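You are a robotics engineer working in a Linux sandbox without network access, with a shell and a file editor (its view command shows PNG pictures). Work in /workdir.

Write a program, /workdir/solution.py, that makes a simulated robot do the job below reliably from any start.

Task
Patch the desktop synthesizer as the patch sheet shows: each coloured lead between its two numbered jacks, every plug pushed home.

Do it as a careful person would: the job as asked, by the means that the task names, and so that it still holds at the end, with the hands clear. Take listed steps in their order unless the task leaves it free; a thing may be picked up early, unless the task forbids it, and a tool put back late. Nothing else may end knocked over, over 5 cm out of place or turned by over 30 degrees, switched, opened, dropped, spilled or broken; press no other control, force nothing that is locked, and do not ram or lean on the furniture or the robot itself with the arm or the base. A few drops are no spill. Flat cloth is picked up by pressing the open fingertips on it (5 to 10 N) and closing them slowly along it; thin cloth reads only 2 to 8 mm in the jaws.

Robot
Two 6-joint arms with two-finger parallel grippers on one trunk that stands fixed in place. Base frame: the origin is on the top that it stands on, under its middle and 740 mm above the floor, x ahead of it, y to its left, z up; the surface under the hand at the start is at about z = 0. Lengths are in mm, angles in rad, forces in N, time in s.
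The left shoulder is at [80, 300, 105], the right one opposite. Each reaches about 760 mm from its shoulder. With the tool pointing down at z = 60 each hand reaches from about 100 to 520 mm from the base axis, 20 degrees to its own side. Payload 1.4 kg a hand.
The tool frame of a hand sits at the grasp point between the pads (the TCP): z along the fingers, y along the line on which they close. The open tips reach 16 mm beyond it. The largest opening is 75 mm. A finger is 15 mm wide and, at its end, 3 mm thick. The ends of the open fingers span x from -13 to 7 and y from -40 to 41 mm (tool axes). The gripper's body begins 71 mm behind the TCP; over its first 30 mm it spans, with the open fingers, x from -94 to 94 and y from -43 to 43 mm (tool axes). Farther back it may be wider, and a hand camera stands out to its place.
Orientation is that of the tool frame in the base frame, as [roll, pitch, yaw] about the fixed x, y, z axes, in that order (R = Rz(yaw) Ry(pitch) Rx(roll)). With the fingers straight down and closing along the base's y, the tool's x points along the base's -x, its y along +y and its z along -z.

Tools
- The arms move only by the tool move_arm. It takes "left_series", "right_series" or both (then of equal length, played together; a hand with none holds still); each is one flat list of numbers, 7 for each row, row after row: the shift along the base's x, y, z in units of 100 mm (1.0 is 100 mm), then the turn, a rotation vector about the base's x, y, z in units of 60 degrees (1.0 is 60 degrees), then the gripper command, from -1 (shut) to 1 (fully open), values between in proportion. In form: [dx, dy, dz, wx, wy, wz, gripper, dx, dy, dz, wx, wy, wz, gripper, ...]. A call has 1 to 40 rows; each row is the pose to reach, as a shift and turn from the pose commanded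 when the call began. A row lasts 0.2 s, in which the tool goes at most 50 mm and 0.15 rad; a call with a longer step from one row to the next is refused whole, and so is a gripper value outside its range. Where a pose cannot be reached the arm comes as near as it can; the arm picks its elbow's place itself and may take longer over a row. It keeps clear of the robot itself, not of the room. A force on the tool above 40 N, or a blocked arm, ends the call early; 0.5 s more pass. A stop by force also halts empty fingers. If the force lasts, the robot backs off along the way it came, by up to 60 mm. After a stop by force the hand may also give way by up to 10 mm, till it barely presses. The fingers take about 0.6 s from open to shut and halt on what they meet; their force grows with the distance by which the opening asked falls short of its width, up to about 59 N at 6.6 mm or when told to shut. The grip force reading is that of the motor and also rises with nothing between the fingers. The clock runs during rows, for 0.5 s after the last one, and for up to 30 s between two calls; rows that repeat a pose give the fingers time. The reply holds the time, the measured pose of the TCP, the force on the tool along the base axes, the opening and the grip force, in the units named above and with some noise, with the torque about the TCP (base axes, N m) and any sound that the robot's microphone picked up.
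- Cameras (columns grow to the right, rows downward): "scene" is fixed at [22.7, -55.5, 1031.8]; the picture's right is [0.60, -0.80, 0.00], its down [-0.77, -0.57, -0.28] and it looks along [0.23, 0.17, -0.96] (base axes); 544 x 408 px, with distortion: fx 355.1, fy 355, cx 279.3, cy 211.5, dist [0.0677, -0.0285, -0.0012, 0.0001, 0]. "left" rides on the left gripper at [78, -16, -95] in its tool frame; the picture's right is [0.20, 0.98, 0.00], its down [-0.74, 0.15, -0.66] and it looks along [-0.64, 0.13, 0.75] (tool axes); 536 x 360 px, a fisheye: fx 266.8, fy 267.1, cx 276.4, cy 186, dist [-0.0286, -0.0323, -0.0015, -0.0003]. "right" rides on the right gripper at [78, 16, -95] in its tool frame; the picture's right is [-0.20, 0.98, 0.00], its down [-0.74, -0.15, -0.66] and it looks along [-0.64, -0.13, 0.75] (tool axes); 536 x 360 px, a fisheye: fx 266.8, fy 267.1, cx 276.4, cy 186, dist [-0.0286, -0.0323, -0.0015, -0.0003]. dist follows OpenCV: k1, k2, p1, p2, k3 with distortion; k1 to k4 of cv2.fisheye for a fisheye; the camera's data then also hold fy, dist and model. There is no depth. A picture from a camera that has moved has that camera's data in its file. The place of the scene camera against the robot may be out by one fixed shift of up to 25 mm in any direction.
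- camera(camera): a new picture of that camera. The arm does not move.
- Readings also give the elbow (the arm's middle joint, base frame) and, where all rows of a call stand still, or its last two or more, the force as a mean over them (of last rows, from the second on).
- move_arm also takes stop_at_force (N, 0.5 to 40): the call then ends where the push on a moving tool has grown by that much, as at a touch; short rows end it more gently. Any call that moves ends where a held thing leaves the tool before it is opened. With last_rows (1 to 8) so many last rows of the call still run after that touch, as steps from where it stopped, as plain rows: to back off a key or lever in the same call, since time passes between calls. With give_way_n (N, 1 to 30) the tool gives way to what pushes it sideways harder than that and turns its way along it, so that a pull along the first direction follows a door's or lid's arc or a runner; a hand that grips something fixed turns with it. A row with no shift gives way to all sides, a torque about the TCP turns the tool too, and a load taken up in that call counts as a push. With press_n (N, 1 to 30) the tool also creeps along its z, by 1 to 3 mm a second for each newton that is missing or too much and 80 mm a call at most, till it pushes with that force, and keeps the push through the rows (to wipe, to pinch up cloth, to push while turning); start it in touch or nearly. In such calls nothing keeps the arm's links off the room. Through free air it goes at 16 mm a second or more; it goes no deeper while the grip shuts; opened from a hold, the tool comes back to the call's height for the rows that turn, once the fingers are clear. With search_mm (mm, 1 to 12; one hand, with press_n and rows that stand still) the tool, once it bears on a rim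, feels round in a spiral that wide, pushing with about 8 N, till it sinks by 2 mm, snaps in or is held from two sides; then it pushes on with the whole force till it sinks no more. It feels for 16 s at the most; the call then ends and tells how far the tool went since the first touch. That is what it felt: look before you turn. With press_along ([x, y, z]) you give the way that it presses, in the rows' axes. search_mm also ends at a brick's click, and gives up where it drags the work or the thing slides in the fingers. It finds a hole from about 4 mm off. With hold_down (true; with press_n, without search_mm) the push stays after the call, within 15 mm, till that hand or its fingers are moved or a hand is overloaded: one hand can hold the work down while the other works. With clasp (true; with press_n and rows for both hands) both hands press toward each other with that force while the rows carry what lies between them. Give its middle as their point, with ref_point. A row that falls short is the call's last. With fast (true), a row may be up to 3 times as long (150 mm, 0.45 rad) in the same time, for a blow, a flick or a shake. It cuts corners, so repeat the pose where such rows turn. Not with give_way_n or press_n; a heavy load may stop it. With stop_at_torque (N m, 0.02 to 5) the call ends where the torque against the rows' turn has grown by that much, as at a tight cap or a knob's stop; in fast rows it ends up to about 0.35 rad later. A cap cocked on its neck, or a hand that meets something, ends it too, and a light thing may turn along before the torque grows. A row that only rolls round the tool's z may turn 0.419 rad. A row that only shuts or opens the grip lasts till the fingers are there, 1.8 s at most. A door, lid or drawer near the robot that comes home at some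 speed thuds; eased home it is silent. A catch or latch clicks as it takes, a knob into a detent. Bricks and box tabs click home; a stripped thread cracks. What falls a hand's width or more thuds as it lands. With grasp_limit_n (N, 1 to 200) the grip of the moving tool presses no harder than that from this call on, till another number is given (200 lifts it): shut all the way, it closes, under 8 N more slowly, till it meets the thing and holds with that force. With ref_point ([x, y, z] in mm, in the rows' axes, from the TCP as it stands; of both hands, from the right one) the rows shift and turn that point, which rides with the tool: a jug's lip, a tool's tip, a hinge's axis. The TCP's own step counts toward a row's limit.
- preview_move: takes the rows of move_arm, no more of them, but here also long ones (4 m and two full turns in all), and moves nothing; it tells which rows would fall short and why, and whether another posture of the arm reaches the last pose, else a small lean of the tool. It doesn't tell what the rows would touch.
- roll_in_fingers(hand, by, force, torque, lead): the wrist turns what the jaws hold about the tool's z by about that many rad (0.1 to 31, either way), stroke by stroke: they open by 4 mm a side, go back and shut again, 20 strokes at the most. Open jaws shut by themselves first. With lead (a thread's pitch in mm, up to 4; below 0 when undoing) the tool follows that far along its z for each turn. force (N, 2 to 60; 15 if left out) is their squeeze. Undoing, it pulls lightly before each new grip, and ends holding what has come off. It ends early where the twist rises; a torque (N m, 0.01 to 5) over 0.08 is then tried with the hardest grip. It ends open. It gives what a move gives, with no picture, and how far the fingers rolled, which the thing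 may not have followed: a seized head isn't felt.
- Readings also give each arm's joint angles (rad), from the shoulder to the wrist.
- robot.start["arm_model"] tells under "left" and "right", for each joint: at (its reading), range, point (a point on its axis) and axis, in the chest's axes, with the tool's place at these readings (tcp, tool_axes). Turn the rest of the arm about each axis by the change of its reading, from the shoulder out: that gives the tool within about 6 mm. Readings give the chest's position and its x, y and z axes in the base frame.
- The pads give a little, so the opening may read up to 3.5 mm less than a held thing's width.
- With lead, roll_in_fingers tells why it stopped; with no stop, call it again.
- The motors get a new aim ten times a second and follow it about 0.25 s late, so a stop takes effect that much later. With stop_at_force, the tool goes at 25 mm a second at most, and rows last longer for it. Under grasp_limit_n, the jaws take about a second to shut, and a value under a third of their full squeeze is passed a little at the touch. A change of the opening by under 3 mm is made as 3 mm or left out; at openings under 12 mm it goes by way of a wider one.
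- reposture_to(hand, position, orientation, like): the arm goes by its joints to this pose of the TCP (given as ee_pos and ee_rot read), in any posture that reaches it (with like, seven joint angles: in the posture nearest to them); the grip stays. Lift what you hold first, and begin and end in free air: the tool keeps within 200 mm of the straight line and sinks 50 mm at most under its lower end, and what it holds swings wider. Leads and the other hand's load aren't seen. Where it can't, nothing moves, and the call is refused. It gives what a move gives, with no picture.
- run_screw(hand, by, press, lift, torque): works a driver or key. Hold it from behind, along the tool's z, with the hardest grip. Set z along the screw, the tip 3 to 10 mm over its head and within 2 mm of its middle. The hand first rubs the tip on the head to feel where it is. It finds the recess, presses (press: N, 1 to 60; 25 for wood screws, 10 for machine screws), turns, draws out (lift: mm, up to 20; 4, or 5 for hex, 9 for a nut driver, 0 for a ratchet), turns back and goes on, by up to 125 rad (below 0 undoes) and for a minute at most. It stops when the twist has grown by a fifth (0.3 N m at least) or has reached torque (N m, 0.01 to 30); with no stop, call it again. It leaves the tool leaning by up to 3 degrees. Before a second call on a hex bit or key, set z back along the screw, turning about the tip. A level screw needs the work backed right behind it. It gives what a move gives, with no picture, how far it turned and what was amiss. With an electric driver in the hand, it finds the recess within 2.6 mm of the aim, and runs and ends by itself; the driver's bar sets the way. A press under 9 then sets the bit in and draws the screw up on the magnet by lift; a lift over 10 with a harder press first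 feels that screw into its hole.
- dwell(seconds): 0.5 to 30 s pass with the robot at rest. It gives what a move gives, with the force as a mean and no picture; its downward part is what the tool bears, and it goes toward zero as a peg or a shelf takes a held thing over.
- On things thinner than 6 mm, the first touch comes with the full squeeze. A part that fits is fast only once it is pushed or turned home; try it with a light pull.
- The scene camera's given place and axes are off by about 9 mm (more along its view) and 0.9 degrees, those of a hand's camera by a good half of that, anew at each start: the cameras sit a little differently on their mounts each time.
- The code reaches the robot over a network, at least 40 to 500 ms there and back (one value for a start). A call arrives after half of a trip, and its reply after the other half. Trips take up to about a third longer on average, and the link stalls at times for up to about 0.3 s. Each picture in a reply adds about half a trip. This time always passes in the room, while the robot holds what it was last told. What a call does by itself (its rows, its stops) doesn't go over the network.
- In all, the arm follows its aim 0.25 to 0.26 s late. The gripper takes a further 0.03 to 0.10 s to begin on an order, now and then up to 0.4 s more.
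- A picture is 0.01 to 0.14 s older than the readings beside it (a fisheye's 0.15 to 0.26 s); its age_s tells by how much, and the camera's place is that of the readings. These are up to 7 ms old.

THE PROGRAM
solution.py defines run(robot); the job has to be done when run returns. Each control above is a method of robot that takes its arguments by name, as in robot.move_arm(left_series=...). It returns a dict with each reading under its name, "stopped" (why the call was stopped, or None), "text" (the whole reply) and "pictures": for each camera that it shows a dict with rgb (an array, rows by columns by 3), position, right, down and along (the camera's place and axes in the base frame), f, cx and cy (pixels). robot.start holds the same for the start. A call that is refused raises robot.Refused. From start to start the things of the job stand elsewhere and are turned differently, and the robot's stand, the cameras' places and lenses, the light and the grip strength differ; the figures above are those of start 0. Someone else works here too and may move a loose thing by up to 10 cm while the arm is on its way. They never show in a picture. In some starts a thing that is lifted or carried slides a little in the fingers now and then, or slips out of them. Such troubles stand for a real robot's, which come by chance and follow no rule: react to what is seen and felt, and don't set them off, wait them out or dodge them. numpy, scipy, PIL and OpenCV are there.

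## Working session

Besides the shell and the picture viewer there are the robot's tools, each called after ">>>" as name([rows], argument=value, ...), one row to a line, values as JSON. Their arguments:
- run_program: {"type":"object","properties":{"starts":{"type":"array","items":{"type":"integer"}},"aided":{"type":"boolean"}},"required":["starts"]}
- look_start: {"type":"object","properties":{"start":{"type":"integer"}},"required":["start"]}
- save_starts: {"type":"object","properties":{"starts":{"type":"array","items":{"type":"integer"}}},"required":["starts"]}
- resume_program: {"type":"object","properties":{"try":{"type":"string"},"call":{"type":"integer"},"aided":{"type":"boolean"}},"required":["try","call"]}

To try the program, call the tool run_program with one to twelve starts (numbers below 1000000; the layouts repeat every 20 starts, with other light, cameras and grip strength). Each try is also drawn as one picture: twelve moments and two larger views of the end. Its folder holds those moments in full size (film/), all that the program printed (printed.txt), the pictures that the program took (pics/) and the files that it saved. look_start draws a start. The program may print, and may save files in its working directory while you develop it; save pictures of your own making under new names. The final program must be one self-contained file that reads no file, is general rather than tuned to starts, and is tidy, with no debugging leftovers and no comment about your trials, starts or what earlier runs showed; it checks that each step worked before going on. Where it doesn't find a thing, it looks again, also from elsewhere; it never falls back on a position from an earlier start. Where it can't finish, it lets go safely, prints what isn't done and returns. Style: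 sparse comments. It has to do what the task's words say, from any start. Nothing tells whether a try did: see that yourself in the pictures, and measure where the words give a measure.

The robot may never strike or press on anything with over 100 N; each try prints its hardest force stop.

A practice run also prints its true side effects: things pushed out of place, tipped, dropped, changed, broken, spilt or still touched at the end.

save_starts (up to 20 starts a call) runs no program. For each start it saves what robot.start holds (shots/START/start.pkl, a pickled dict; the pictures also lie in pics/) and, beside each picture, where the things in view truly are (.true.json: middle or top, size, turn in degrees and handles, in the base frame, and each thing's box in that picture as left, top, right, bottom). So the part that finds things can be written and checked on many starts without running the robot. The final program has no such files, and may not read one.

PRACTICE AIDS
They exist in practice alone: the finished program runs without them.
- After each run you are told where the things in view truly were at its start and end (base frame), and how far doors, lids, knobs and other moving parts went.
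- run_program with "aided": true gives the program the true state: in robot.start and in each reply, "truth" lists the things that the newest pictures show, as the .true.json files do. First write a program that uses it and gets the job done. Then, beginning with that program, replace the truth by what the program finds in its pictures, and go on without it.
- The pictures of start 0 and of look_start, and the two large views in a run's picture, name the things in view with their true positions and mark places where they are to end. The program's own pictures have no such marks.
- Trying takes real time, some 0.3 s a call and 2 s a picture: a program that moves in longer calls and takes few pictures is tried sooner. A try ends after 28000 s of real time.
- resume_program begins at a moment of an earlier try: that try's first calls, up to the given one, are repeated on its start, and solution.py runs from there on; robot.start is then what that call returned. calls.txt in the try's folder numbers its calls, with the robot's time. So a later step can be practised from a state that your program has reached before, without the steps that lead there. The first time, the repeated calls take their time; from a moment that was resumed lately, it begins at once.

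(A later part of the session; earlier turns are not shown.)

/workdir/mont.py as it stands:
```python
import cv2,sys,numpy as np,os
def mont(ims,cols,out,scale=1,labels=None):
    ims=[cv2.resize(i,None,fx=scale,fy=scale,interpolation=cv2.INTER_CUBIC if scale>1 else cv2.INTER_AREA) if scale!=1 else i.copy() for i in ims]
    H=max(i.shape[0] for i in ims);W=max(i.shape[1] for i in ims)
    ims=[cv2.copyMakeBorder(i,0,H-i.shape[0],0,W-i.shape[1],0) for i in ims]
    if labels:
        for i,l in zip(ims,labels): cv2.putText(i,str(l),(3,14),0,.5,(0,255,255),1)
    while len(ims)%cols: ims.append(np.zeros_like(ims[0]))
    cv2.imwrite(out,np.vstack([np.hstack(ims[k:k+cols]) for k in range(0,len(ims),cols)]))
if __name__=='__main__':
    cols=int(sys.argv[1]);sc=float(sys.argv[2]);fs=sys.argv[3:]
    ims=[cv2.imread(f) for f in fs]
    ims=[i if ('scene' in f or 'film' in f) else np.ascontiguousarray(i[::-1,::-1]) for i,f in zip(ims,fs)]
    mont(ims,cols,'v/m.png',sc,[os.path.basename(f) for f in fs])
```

```bash
cd /workdir
cat > p1_core.py <<'E'
"""Patch the synthesizer as its patch sheet shows.

Each plug is found with a hand camera, picked off the mat, stood upright in the fingers against the
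synthesizer's cheek, steered over its jack by sight and pushed home.  Millimetres and radians.
"""
import cv2
import numpy as np
from scipy import ndimage
from scipy.optimize import least_squares
from scipy.spatial.transform import Rotation
import sys; sys.path.insert(0, '/workdir'); import dbg  #D

DEG = np.pi / 180
UP = np.array([0.0, 0.0, 1.0])

# The synthesizer, in a frame on its panel midway between the jacks.
PANEL_HEIGHT = 50.0
JACKS = {1 + 8 * row + col: np.array([26.5 - 53 * row, 42 * (3.5 - col), 0.0]) for row in (0, 1) for col in range(8)}
FRONT, BACK, CHEEK = -68.0, 98.0, 190.0

# A plug, along its axis from the barrel's front face.
PIN, PIN_RADIUS, BARREL, BARREL_RADIUS, SLEEVE = 30.0, 3.15, 34.0, 7.0, 8.0

JOINTS = [0, 1, 3, 4, 5, 6]
JOINT_PLAY = np.array([0.3, 0.65, 0.55, 0.35, 0.45, 0.37]) * DEG
JOINT_STIFFNESS = np.array([80.0, 80.0, 80.0, 10.0, 10.0, 10.0]) * 1000


class Setback(Exception):
    """A step did not work out."""


def turn(vector):
    return Rotation.from_rotvec(vector).as_matrix()


def turn_vector(matrix):
    return Rotation.from_matrix(matrix).as_rotvec()


def frame(rotation, origin):
    pose = np.eye(4)
    pose[:3, :3], pose[:3, 3] = rotation, origin
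    return pose


def nudge(six):
    return frame(turn(six[3:6]), six[:3])


def shifted(pose, by):
    return frame(pose[:3, :3], pose[:3, 3] + by)


def into(pose, points):
    """Points given in the frame `pose`, in the frame that it stands in."""
    return np.asarray(points, float) @ pose[:3, :3].T + pose[:3, 3]


def out_of(pose, points):
    return (np.asarray(points, float) - pose[:3, 3]) @ pose[:3, :3]


def unit(vectors):
    return vectors / np.maximum(np.linalg.norm(vectors, axis=-1, keepdims=True), 1e-9)


def heading(vector):
    return np.arctan2(vector[1], vector[0])


def level(yaw):
    return np.array([np.cos(yaw), np.sin(yaw), 0.0])


def pointing(yaw, tilt):
    """Fingers down, then swung by `tilt` towards the heading `yaw`; the camera trails behind."""
    return turn([0, 0, yaw]) @ turn([0, -tilt, 0]) @ np.diag([-1.0, 1.0, -1.0])


class Chain:
    """Kinematics of one arm."""

    def __init__(self, start, side):
        model, chest = start['arm_model'][side], np.array(start['chest position'])
        self.home = np.array(model['at'])[JOINTS]
        self.low, self.high = np.array(model['range'])[JOINTS].T
        self.points = np.array(model['point'])[JOINTS] + chest
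        self.axes = unit(np.array(model['axis'])[JOINTS])
        self.tool = frame(turn(turn_vector(np.array(model['tool_axes']).T)), np.array(model['tcp']) + chest)

    def _links(self, q):
        pose, points, axes = np.eye(4), [], []
        for point, axis, rotation in zip(self.points, self.axes, turn(self.axes * (q - self.home)[:, None])):
            points.append(into(pose, point))
            axes.append(pose[:3, :3] @ axis)
            pose = pose @ frame(rotation, point - rotation @ point)
        return pose @ self.tool, np.array(points), np.array(axes)

    def pose(self, q):
        return self._links(q)[0]

    def jacobian(self, q, point):
        _, points, axes = self._links(q)
        return np.vstack([np.cross(axes, point - points).T, axes.T])

    def solve(self, goal, q):
        """Joint angles for a pose, and by how much they miss it."""
        weight = np.array([1, 1, 1, 200, 200, 200])
        for _ in range(40):
            pose, points, axes = self._links(q)
            error = weight * np.r_[goal[:3, 3] - pose[:3, 3], turn_vector(goal[:3, :3] @ pose[:3, :3].T)]
            if np.linalg.norm(error) < 0.03:
                break
            jac = weight[:, None] * np.vstack([np.cross(axes, pose[:3, 3] - points).T, axes.T])
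            step = np.linalg.solve(jac.T @ jac + 30 * np.eye(6), jac.T @ error)
            q = np.clip(q + step * min(1, 0.5 / np.abs(step).max()), self.low, self.high)
        return q, np.linalg.norm(error)


class Arm:
    """Moves one arm in calibrated coordinates and makes up for the play that friction gives its joints."""

    def __init__(self, robot, side, readings):
        self.robot, self.side, self.readings = robot, side, readings
        self.outward = 1 if side == 'left' else -1
        self.chain = Chain(robot.start, side)
        self.offsets, self.mount, self.panel = np.zeros(6), None, None
        self.sag, self.play = np.zeros(6), JOINT_PLAY.copy()
        self.aim, self.aim_known = self.q, False
        self.opening = 75.0

    @property
    def q(self):
        return np.array(self.readings[self.side + '_joint angles'])[JOINTS]

    @property
    def pose(self):
        return self.pose_at(self.q)

    @property
    def width(self):
        return self.readings[self.side + '_grip_width']

    @property
    def force(self):
        return np.array(self.readings[self.side + '_contact_force'])

    def pose_at(self, q):
        return self.chain.pose(q + self.offsets)

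    def bearing(self, point):
        return heading(point - self.chain.points[0])

    def solve(self, goal, seed=None, margin=1.5 * DEG):
        """Joint readings that put the tool at `goal`, or None."""
        if seed is None:
            seed = np.r_[self.bearing(goal[:3, 3]), self.chain.home[1:]]
        q, miss = self.chain.solve(goal, seed + self.offsets)
        q = q - self.offsets
        inside = np.all(q > self.chain.low + margin) and np.all(q < self.chain.high - margin)
        return q if miss < 0.5 and inside else None

    def nearest(self, goal, seed):
        q = self.chain.solve(goal, seed + self.offsets)[0] - self.offsets
        return np.clip(q, self.chain.low + DEG, self.chain.high - DEG)

    def _rows(self, aims):
        base, rows = self.chain.pose(self.aim), []
        for aim in aims:
            pose = self.chain.pose(aim)
            rows += [*(pose[:3, 3] - base[:3, 3]) / 100, *turn_vector(pose[:3, :3] @ base[:3, :3].T) / (60 * DEG),
                     self.opening / 37.5 - 1]
        return {self.side + '_series': [float(value) for value in rows]}

    def _steps(self, start, end, length, angle):
        """Joint angles from `start` to `end`, in steps no longer than given."""
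        count = 1
        while True:
            path = np.linspace(start, end, count + 1)
            poses = np.array([self.chain.pose(q) for q in path])
            moves = np.linalg.norm(np.diff(poses[:, :3, 3], axis=0), axis=1)
            turns = Rotation.from_matrix(poses[1:, :3, :3] @ poses[:-1, :3, :3].transpose(0, 2, 1)).magnitude()
            excess = max(moves.max() / length, turns.max() / angle)
            if excess <= 1:
                return list(path[1:])
            count = max(count + 1, int(count * excess))

    def command(self, aims, **options):
        """Send joint aims as they are.  Returns whether the arm took all of them."""
        rows = []
        for aim in aims:
            aim = np.clip(aim, self.chain.low + 0.1 * DEG, self.chain.high - 0.1 * DEG)
            rows += self._steps(rows[-1] if rows else self.aim, aim, 47, 0.145)
        for first in range(0, len(rows), 40):
            part = rows[first:first + 40]
            reply = self.robot.move_arm(**self._rows(part), **options)
            self.readings.update(reply)
            self.aim = part[-1]
            dbg.move(self, reply)  #D
            if reply['stopped'] or 'out of reach' in reply['text']:
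                self.aim, self.aim_known = self.q, False
                return False
        return True

    def anchor(self):
        """Make the commanded pose known again by commanding the present one outright."""
        pose = self.chain.pose(self.q)
        aim = self.q
        try:
            reply = self.robot.reposture_to(hand=self.side, position=pose[:3, 3].tolist(),
                                            orientation=Rotation.from_matrix(pose[:3, :3]).as_euler('xyz').tolist(),
                                            like=self.readings[self.side + '_joint angles'])
        except self.robot.Refused as why:
            dbg.log('anchor refused', why)  #D
            return
        self.readings.update(reply)
        self.aim, self.aim_known = aim, True
        dbg.move(self, reply)  #D

    def follow(self, path, free=True, hold=1):
        """Take the joints along `path`; each aim leads by the joint's play in the way that it turns."""
        start = last = self.q
        way, aims = np.zeros(6), []
        for q in path:
            moving = np.abs(q - last) > 0.06 * DEG
            way = np.where(moving, np.sign(q - last), way)
            last = np.where(moving, q, last)
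            aims.append(q + self.sag + way * self.play)
        done = self.command(aims + aims[-1:] * hold)
        if done and free and self.aim_known:
            moved = (way != 0) & (np.abs(self.q - start) > 0.2 * DEG)
            surprise = np.clip(path[-1] - self.q, -0.6 * DEG, 0.6 * DEG) * moved
            self.sag += 0.25 * surprise
            self.play = np.clip(self.play + 0.08 * way * surprise, 0.6 * JOINT_PLAY, 1.6 * JOINT_PLAY)
        return done

    def route(self, goals, pace=35.0, straight=False):
        """A joint path through the poses `goals` that starts and ends gently."""
        path = [self.q]
        for goal in goals:
            if straight:
                start = self.pose_at(path[-1])
                shift, swing = goal[:3, 3] - start[:3, 3], turn_vector(goal[:3, :3] @ start[:3, :3].T)
                count = int(max(np.linalg.norm(shift) / 15, np.linalg.norm(swing) / 0.1)) + 1
                for part in np.linspace(0, 1, count + 1)[1:]:
                    pose = frame(turn(part * swing) @ start[:3, :3], start[:3, 3] + part * shift)
                    path.append(self.nearest(pose, path[-1]))
            else:
                end = self.solve(goal)
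                path += self._steps(path[-1], self.nearest(goal, path[-1]) if end is None else end, 15, 0.1)
        poses = np.array([self.chain.pose(q) for q in path])
        moves = np.linalg.norm(np.diff(poses[:, :3, 3], axis=0), axis=1) / pace
        turns = Rotation.from_matrix(poses[1:, :3, :3] @ poses[:-1, :3, :3].transpose(0, 2, 1)).magnitude() / 0.125
        clock = np.r_[0, np.cumsum(np.maximum(moves, turns) + 1e-6)]
        speeds = np.ones(int(clock[-1] + 1.9) + 1)
        speeds[0], speeds[-2:] = 0.5, speeds[-2:] * [0.6, 0.25]
        times = clock[-1] * np.cumsum(speeds) / speeds.sum()
        return list(np.array([np.interp(times, clock, joint) for joint in np.array(path).T]).T)

    def move(self, *goals, pace=35.0, straight=False, free=True):
        if free and not self.aim_known:
            self.anchor()
        return self.follow(self.route(goals, pace, straight), free)

    def grip(self, opening, rows=3, **options):
        self.opening = opening
        self.command([self.aim] * rows, **options)

    def look(self, tag=''):
        picture = self.robot.camera(camera=self.side)['pictures'][self.side]
        if self.mount is None:
            axes = np.array([picture['right'], picture['down'], picture['along']]).T
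            self.mount = np.linalg.inv(self.chain.pose(self.q)) @ frame(turn(turn_vector(axes)), picture['position'])
        view = View(picture, self.q, self.pose @ self.mount)
        dbg.picture(self, view, picture, tag)  #D
        return view


E
cat > dbg.py <<'E'
import numpy as np, pickle, cv2, os, time
np.set_printoptions(precision=1,suppress=True,linewidth=200)
N=[0]; CALL=[0]; T=[0.]; ON=os.path.basename(os.getcwd())!='workdir'; LAST={}
def fmt(a): return ' '.join(f'{x:.2f}' if isinstance(x,(float,np.floating)) else str(x) for x in a)
def log(*a):
    s=f'[{T[0]:.1f}] '+fmt(a)
    if ON: open('log.txt','a').write(s+'\n')
    else: print(s)
def say(*a): log(*a); print(f'[{T[0]:.0f}]',fmt(a))
def move(arm,r):
    T[0]=r['t']
    extra=[l for l in r['text'].split('\n') if not any(l.startswith(k) for k in ('t:','left_','right_','chest','left joints','right joints'))]
    log('   mv',arm.side[0],arm.pose[:3,3],'lag',np.degrees(arm.aim-arm.q),'F',arm.force,'w',arm.width,*extra)
def picture(arm,view,pic,tag):
    view.n=N[0]; N[0]+=1; log('   pic',view.n,arm.side[0],tag)
    if ON:
        os.makedirs('d',exist_ok=True)
        pickle.dump(dict(pic=pic,q=view.q,pose=view.pose,side=arm.side,tag=tag,tool=arm.pose,mount=arm.mount,offsets=arm.offsets,panel=arm.panel,t=T[0]),open(f'd/{view.n:03d}.pkl','wb'))
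def mark(view,P,col=(0,255,0),pix=False):
    if ON: pickle.dump((view.n,np.asarray(P).reshape(-1,2) if pix else view.project(np.asarray(P,float).reshape(-1,3)),col),open('marks.pkl','ab'))
def dump(name,obj):
    if ON: pickle.dump(obj,open(name+'.pkl','wb'))
def scene(robot,tag=''):
    r=robot.camera(camera='scene'); n=N[0]; N[0]+=1; log('   pic',n,'s',tag)
    pickle.dump(dict(pic=r['pictures']['scene'],side='scene',tag=tag,t=T[0]),open(f'd/{n:03d}.pkl','wb'))
    if r.get('truth'):
        t=r['truth']; t=t['things'] if isinstance(t,dict) else t
        log('   truth',[(x['name'][:3],x['centre'],x.get('tilt')) for x in t if 'plug' in x['name']])
E
cat > build.py <<'E'
import sys,re
parts=['p1_core.py','p2_vision.py',sys.argv[2] if len(sys.argv)>2 else 'p3_job.py']
s=''.join(open(p).read() for p in parts)
if len(sys.argv)>1 and sys.argv[1]=='final':
    s='\n'.join(l for l in s.split('\n') if not l.rstrip().endswith('#D'))
    s=re.sub(r"\.look\('[^']*'\)",'.look()',s).replace("look(self, tag='')",'look(self)').replace('Refused as why:','Refused:')
    assert 'dbg' not in s
open('solution.py','w').write(s); open('src.py','w').write(s); compile(s,'s','exec'); print(len(s.split('\n')),'lines')
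E
cat > sh.py <<'E'
# sh.py RUN cols scale [crop=x0,y0,x1,y1] [nomark] sel...   sel: number, a:b, or tag
import sys,pickle,glob,numpy as np,cv2
from mont import mont
run=sys.argv[1]; cols=int(sys.argv[2]); sc=float(sys.argv[3]); sel=sys.argv[4:]
crop=[list(map(int,a[5:].split(','))) for a in sel if a.startswith('crop=')]; nomark='nomark' in sel
sel=[a for a in sel if not a.startswith('crop=') and a!='nomark']
ims=[];lab=[]
for rd in sorted(glob.glob(f'runs/{run}')):
    fs=sorted(glob.glob(rd+'/d/*.pkl')); M={}
    try:
        f=open(rd+'/marks.pkl','rb')
        while True:
            n,p,c=pickle.load(f); M.setdefault(n,[]).append((p,c))
    except Exception: pass
    idx=[]
    for a in sel:
        if ':' in a: idx+=list(range(len(fs)))[slice(*[int(v) if v else None for v in a.split(':')])]
        elif a.lstrip('-').isdigit(): idx.append(int(a)%len(fs))
        else: idx+=[int(l.split()[2]) for l in open(rd+'/log.txt') if '   pic ' in l and l.split()[-1]==a]
    for i in idx:
        d=pickle.load(open(fs[i],'rb')); im=np.ascontiguousarray(d['pic']['rgb'][:,:,::-1]); H,W=im.shape[:2]; hand=d['side']!='scene'
        if hand: im=np.ascontiguousarray(im[::-1,::-1])
        x0,y0,x1,y1=crop[0] if crop and hand else (0,0,W,H)
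        im=cv2.resize(im[y0:y1,x0:x1],None,fx=sc,fy=sc,interpolation=cv2.INTER_CUBIC if sc>1 else cv2.INTER_AREA)
        for p,c in ([] if nomark else M.get(i,[])):
            for u,v in p:
                if np.isfinite(u+v) and abs(u)+abs(v)<5000: cv2.circle(im,(int(((W-1-u-x0+.5)*sc-.5)*16),int(((H-1-v-y0+.5)*sc-.5)*16)),16 if sc>=1 else 12,c[::-1],-1,cv2.LINE_AA,4)
        ims.append(im);lab.append(f"{rd.split('start')[1]}:{i} {d['tag']} {d['side'][0]}")
mont(ims,cols,'v/m.png',1,lab)
E
python - <<'E'
import pickle
d=pickle.load(open('/workdir/shots/0/start.pkl','rb')); print({k:v for k,v in d['pictures']['left'].items() if k!='rgb'}); print(d['text'][:300])
E
```

```text
{'position': array([318.9, 281.2, 223.5]), 'right': array([-0.2014,  0.9795, -0.0067]), 'down': array([0.7439, 0.1574, 0.6496]), 'along': array([ 0.6373,  0.1259, -0.7603]), 'f': 266.8, 'cx': 276.4, 'cy': 186.0, 'fy': 267.1, 'dist': array([-0.0286, -0.0323, -0.0015, -0.0003]), 'model': 'fisheye', 'age_s': 0.228}
t: 0.0
left_ee_pos: [396.3, 295.0, 126.2]
left_ee_rot: [-3.133, -0.007, -3.141]
left_contact_force: [-0.5, -0.2, 0.0]
left_wrist_torque: [-0.03, 0.01, -0.01]
left_grip_width: 74.9
left_gripper_force: 0.0
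left_joint angles: [0.009, 0.433, 0.0, 1.292, 1.424, 1.562, 0.009]
left_elbow: [191.0, 299.0, 34
```

```bash
cd /workdir; cat > p2_vision.py <<'E'
class View:
    """A fisheye picture and the pose of the camera that took it."""

    def __init__(self, picture, q, pose):
        self.rgb, self.q, self.pose = np.asarray(picture['rgb'], np.float32), q, pose
        self.focal = np.array([picture['f'], picture['fy']])
        self.centre = np.array([picture['cx'], picture['cy']])
        self.dist = np.array(picture['dist'])

    @property
    def eye(self):
        return self.pose[:3, 3]

    def project(self, points, pose=None):
        local = out_of(self.pose if pose is None else pose, points)
        radius = np.hypot(local[..., 0], local[..., 1]) + 1e-9
        angle = np.minimum(np.arctan2(radius, local[..., 2]), 1.3)
        square, k = angle ** 2, self.dist
        bent = angle * (1 + square * (k[0] + square * (k[1] + square * (k[2] + square * k[3]))))
        return local[..., :2] * (bent / radius)[..., None] * self.focal + self.centre

    def sees(self, points):
        pixels, size = self.project(points), np.array(self.rgb.shape[1::-1])
        return (np.linalg.norm(pixels - self.centre, axis=-1) < 250) & np.all((pixels > 1) & (pixels < size - 2), -1)

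    def colours(self, points, kind=cv2.INTER_LINEAR):
        pixels = self.project(points).astype(np.float32)
        table = pixels.reshape(-1, pixels.shape[-2], 2)
        return cv2.remap(self.rgb, table, None, kind, borderMode=cv2.BORDER_REPLICATE).reshape(*pixels.shape[:-1], 3)


def grid(xs, ys, z=0.0):
    return np.stack([*np.meshgrid(xs, ys, indexing='ij'), np.full((len(xs), len(ys)), z)], -1)


def peak(scores):
    """Place of the highest score, to a fraction of a cell, and that score (0 if it lies on the border)."""
    i, j = np.unravel_index(np.argmax(scores), scores.shape)
    if not (0 < i < scores.shape[0] - 1 and 0 < j < scores.shape[1] - 1):
        return np.array([i, j], float), 0.0
    near = np.array([scores[i - 1:i + 2, j], scores[i, j - 1:j + 2]])
    curve = np.minimum(near[:, 0] - 2 * near[:, 1] + near[:, 2], -1e-6)
    return np.array([i, j]) + 0.5 * (near[:, 0] - near[:, 2]) / curve, scores[i, j]


def ring_patch(step):
    """A jack seen from above: a dark hole in a grey ring."""
    fine = np.arange(-12, 12.01, step / 4)
    radius = np.hypot(*np.meshgrid(fine, fine))
    patch = np.where(radius < 3.6, 0.12, np.where(radius < 8.8, 0.5, 1.0)).astype(np.float32)
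    return cv2.GaussianBlur(patch, (0, 0), 3.0 / step)[::4, ::4].copy()


class Panel:
    """Finds the synthesizer's panel by its jacks and by the numbers printed in front of them."""

    STEP = 0.5
    XS, YS = np.arange(-85, 62, STEP), np.arange(-185, 185.1, STEP)

    def __init__(self):
        self.marks = [(place, ring_patch(self.STEP)) for place in JACKS.values()]

    def flat(self, view, pose):
        points = into(pose, grid(self.XS, self.YS))
        return view.colours(points, cv2.INTER_CUBIC).mean(-1), view.sees(points)

    def window(self, image, place, half):
        i, j = int(round((place[0] - self.XS[0]) / self.STEP)), int(round((place[1] - self.YS[0]) / self.STEP))
        return image[i - half:i + half + 1, j - half:j + half + 1]

    def sightings(self, view, pose, reach):
        """Indices of the marks seen within `reach` of their places, and their pixels."""
        image, seen = self.flat(view, pose)
        found, pixels, cells = [], [], int(reach / self.STEP)
        for index, (place, patch) in enumerate(self.marks):
            half = len(patch) // 2
            if not self.window(seen, place, half).all():
                continue
            at, score = peak(cv2.matchTemplate(self.window(image, place, half + cells), patch, cv2.TM_CCOEFF_NORMED))
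            if score > 0.72:
                found.append(index)
                pixels.append(view.project(into(pose, place + np.r_[(at - cells) * self.STEP, 0])))
        return np.array(found, int), np.array(pixels).reshape(-1, 2)

    def places(self, indices):
        return np.array([self.marks[index][0] for index in indices]).reshape(-1, 3)

    def track(self, view, pose, slack=1.0):
        """The panel's pose as this view shows it, with the marks and pixels that bear it out, or None."""
        spread = slack * np.array([6, 6, 2.5, 0.8 * DEG, 0.8 * DEG, 1.5 * DEG])
        change = np.zeros(6)
        for reach in (12, 4):
            found, pixels = self.sightings(view, pose @ nudge(change), reach)
            if len(found) < 5:
                return None
            places = self.places(found)

            def errors(six):
                return np.r_[(view.project(into(pose @ nudge(six), places)) - pixels).ravel() / 0.5, six / spread / 2]

            for loss in ('soft_l1', 'cauchy'):
                change = least_squares(errors, change, loss=loss, x_scale=spread).x
        good = np.linalg.norm(errors(change)[:-6].reshape(-1, 2), axis=1) < 3
        dbg.mark(view, pixels[good], pix=True); dbg.mark(view, pixels[~good], (255, 0, 0), pix=True)  #D
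        dbg.log('   track', good.sum(), len(good), change[:3], np.degrees(change[3:]), float(np.median(abs(errors(change)[:-6])) / 2))  #D
        return (pose @ nudge(change), found[good], pixels[good]) if good.sum() >= 5 else None

    def search(self, view, slack):
        """Look for the panel all over the desk."""
        xs, ys = np.arange(120.0, 520), np.arange(-400.0, 400)
        points = grid(xs, ys, PANEL_HEIGHT)
        image, scores = view.colours(points).mean(-1), 0
        for patch in [ring_patch(1.0)] + [patch[::2, ::2].copy() for _, patch in self.marks[16:]][:0]:
            scores = np.pad(cv2.matchTemplate(image, patch, cv2.TM_CCOEFF_NORMED), 12)
        scores = ndimage.maximum_filter(np.clip(scores - 0.55, 0, 0.25) * view.sees(points), 7)
        best, pose = 0, None
        for yaw in np.arange(-20, 21, 2) * DEG:
            for scale in (0.92, 0.96, 1.0, 1.04, 1.08):
                places = np.rint(scale * self.places(range(16)) @ turn([0, 0, yaw]).T).astype(int)
                total = sum(np.roll(scores, (-x, -y), (0, 1)) for x, y, _ in places)
                if total.max() > best:
                    best = total.max()
                    i, j = np.unravel_index(np.argmax(total), total.shape)
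                    pose = frame(turn([0, 0, yaw]), view.eye + (points[i, j] - view.eye) / scale)
        for _ in range(2):
            result = None if pose is None else self.track(view, pose, slack)
            pose = result and result[0]
        return result

    def learn(self, views, poses):
        """Take the printed numbers as further marks, from views of the empty panel."""
        images = []
        for view, pose in zip(views, poses):
            image, seen = self.flat(view, pose)
            paper = cv2.blur(cv2.dilate(image, np.ones((25, 25))), (41, 41))
            distance = np.linalg.norm(into(pose, grid(self.XS, self.YS)) - view.eye, axis=-1)
            images.append((image / (paper + 1), seen * ((view.eye[2] - pose[2, 3]) / distance ** 2) ** 4))
        for place in JACKS.values():
            place = place - [21.5, 0, 0]
            cuts = [(self.window(weight, place, 24).min(), self.window(image, place, 24)) for image, weight in images]
            cuts = [cut for weight, cut in sorted(cuts, key=lambda pair: -pair[0])[:3] if weight > 0]
            if cuts:
                self.marks.append((place, np.median(cuts, axis=0).astype(np.float32)))


def calibrate(arm, views, sightings, guess):
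    """Fit the arm's joint offsets, its camera's mount and the panel's pose to views of the panel."""
    spread = np.r_[np.full(6, 2 * DEG), np.full(3, 4.0), np.full(3, 0.5 * DEG), 100, 100, 1, 20 * DEG]

    def unpack(x):
        panel = frame(turn([0, 0, x[15]]), [guess[0, 3] + x[12], guess[1, 3] + x[13], PANEL_HEIGHT + x[14]])
        return x[:6], arm.mount @ nudge(x[6:12]), panel

    def errors(x):
        offsets, mount, panel = unpack(x)
        misses = [view.project(into(panel, places), arm.chain.pose(view.q + offsets) @ mount) - pixels
                  for view, (places, pixels) in zip(views, sightings)]
        return np.r_[np.concatenate(misses).ravel() / 1.5, x / spread]

    fit = least_squares(errors, np.zeros(16), loss='soft_l1', x_scale=spread)
    dbg.say('calib', arm.side, len(views), 'off', np.degrees(fit.x[:6]), 'mount', fit.x[6:9], np.degrees(fit.x[9:12]), 'panel', unpack(fit.x)[2][:3, 3], float(np.degrees(fit.x[15])), 'med px', float(1.5 * np.median(abs(fit.fun[:-16]))))  #D
    arm.offsets, arm.mount, arm.panel = unpack(fit.x)
    for view in views:
        view.pose = arm.pose_at(view.q) @ arm.mount
    return 1.5 * np.median(np.abs(fit.fun[:-16]))


E
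cat > t1.py <<'E'
def aimed(point, yaw, tilt, distance):
    rotation = pointing(yaw, tilt)
    return frame(rotation, point - distance * rotation[:, 2])


def run(robot):
    readings = dict(robot.start)
    arms = [Arm(robot, side, readings) for side in ('left', 'right')]
    panel = Panel()
    for arm in arms:
        arm.opening = 0
        arm.move(aimed(np.array([280, arm.outward * 300, 20]), 0, 10, 150))
    allv = []
    for arm in arms:
        s = arm.outward
        result = None
        for y in (90, 170, 0):
            arm.move(aimed(np.array([280, s * y, 50]), -s * 20 * DEG, 15 * DEG, 135))
            view = arm.look('find')
            result = panel.search(view, 4)
            dbg.say('find', arm.side, result and (result[0][:3, 3], len(result[1])))
            if result and len(result[1]) >= 12 and {0, 7} <= set(result[1] % 8):
                break
        views, found = [view], [result]
        guess = frame(turn([0, 0, heading(result[0][:3, 0])]), np.r_[result[0][:2, 3], 50])
        for y, yaw, tilt, distance in ((60, 0, 15, 110), (110, -45, 0, 90), (0, -30, 35, 100), (110, 35, 20, 90), (40, -75, 25, 100), (120, 0, -15, 60), (60, -20, 45, 110)):
            goal = aimed(into(guess, [0, s * y, 0]), s * yaw * DEG, tilt * DEG, distance)
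            if arm.solve(goal) is None:
                dbg.say('skip', y, yaw, tilt); continue
            arm.move(goal)
            view = arm.look('cal')
            result = panel.search(view, 4)
            if result: views.append(view); found.append(result)
            dbg.say('cal', result and (result[0][:3, 3], len(result[1])))
        calibrate(arm, views, [(panel.places(f[1]), f[2]) for f in found], guess)
        for y, yaw, tilt, distance in ((150, -50, 15, 100), (100, 25, 30, 100)):
            arm.move(aimed(into(arm.panel, [40, s * y, 0]), s * yaw * DEG, tilt * DEG, distance)); arm.look('sheet')
        for y, x in ((300, 0), (380, -30)):
            arm.move(aimed(into(arm.panel, [x, s * y, -35]), 0, 0, 130)); arm.look('mat')
    dbg.scene(robot)
E
python build.py dev t1.py
```

```text
487 lines
```

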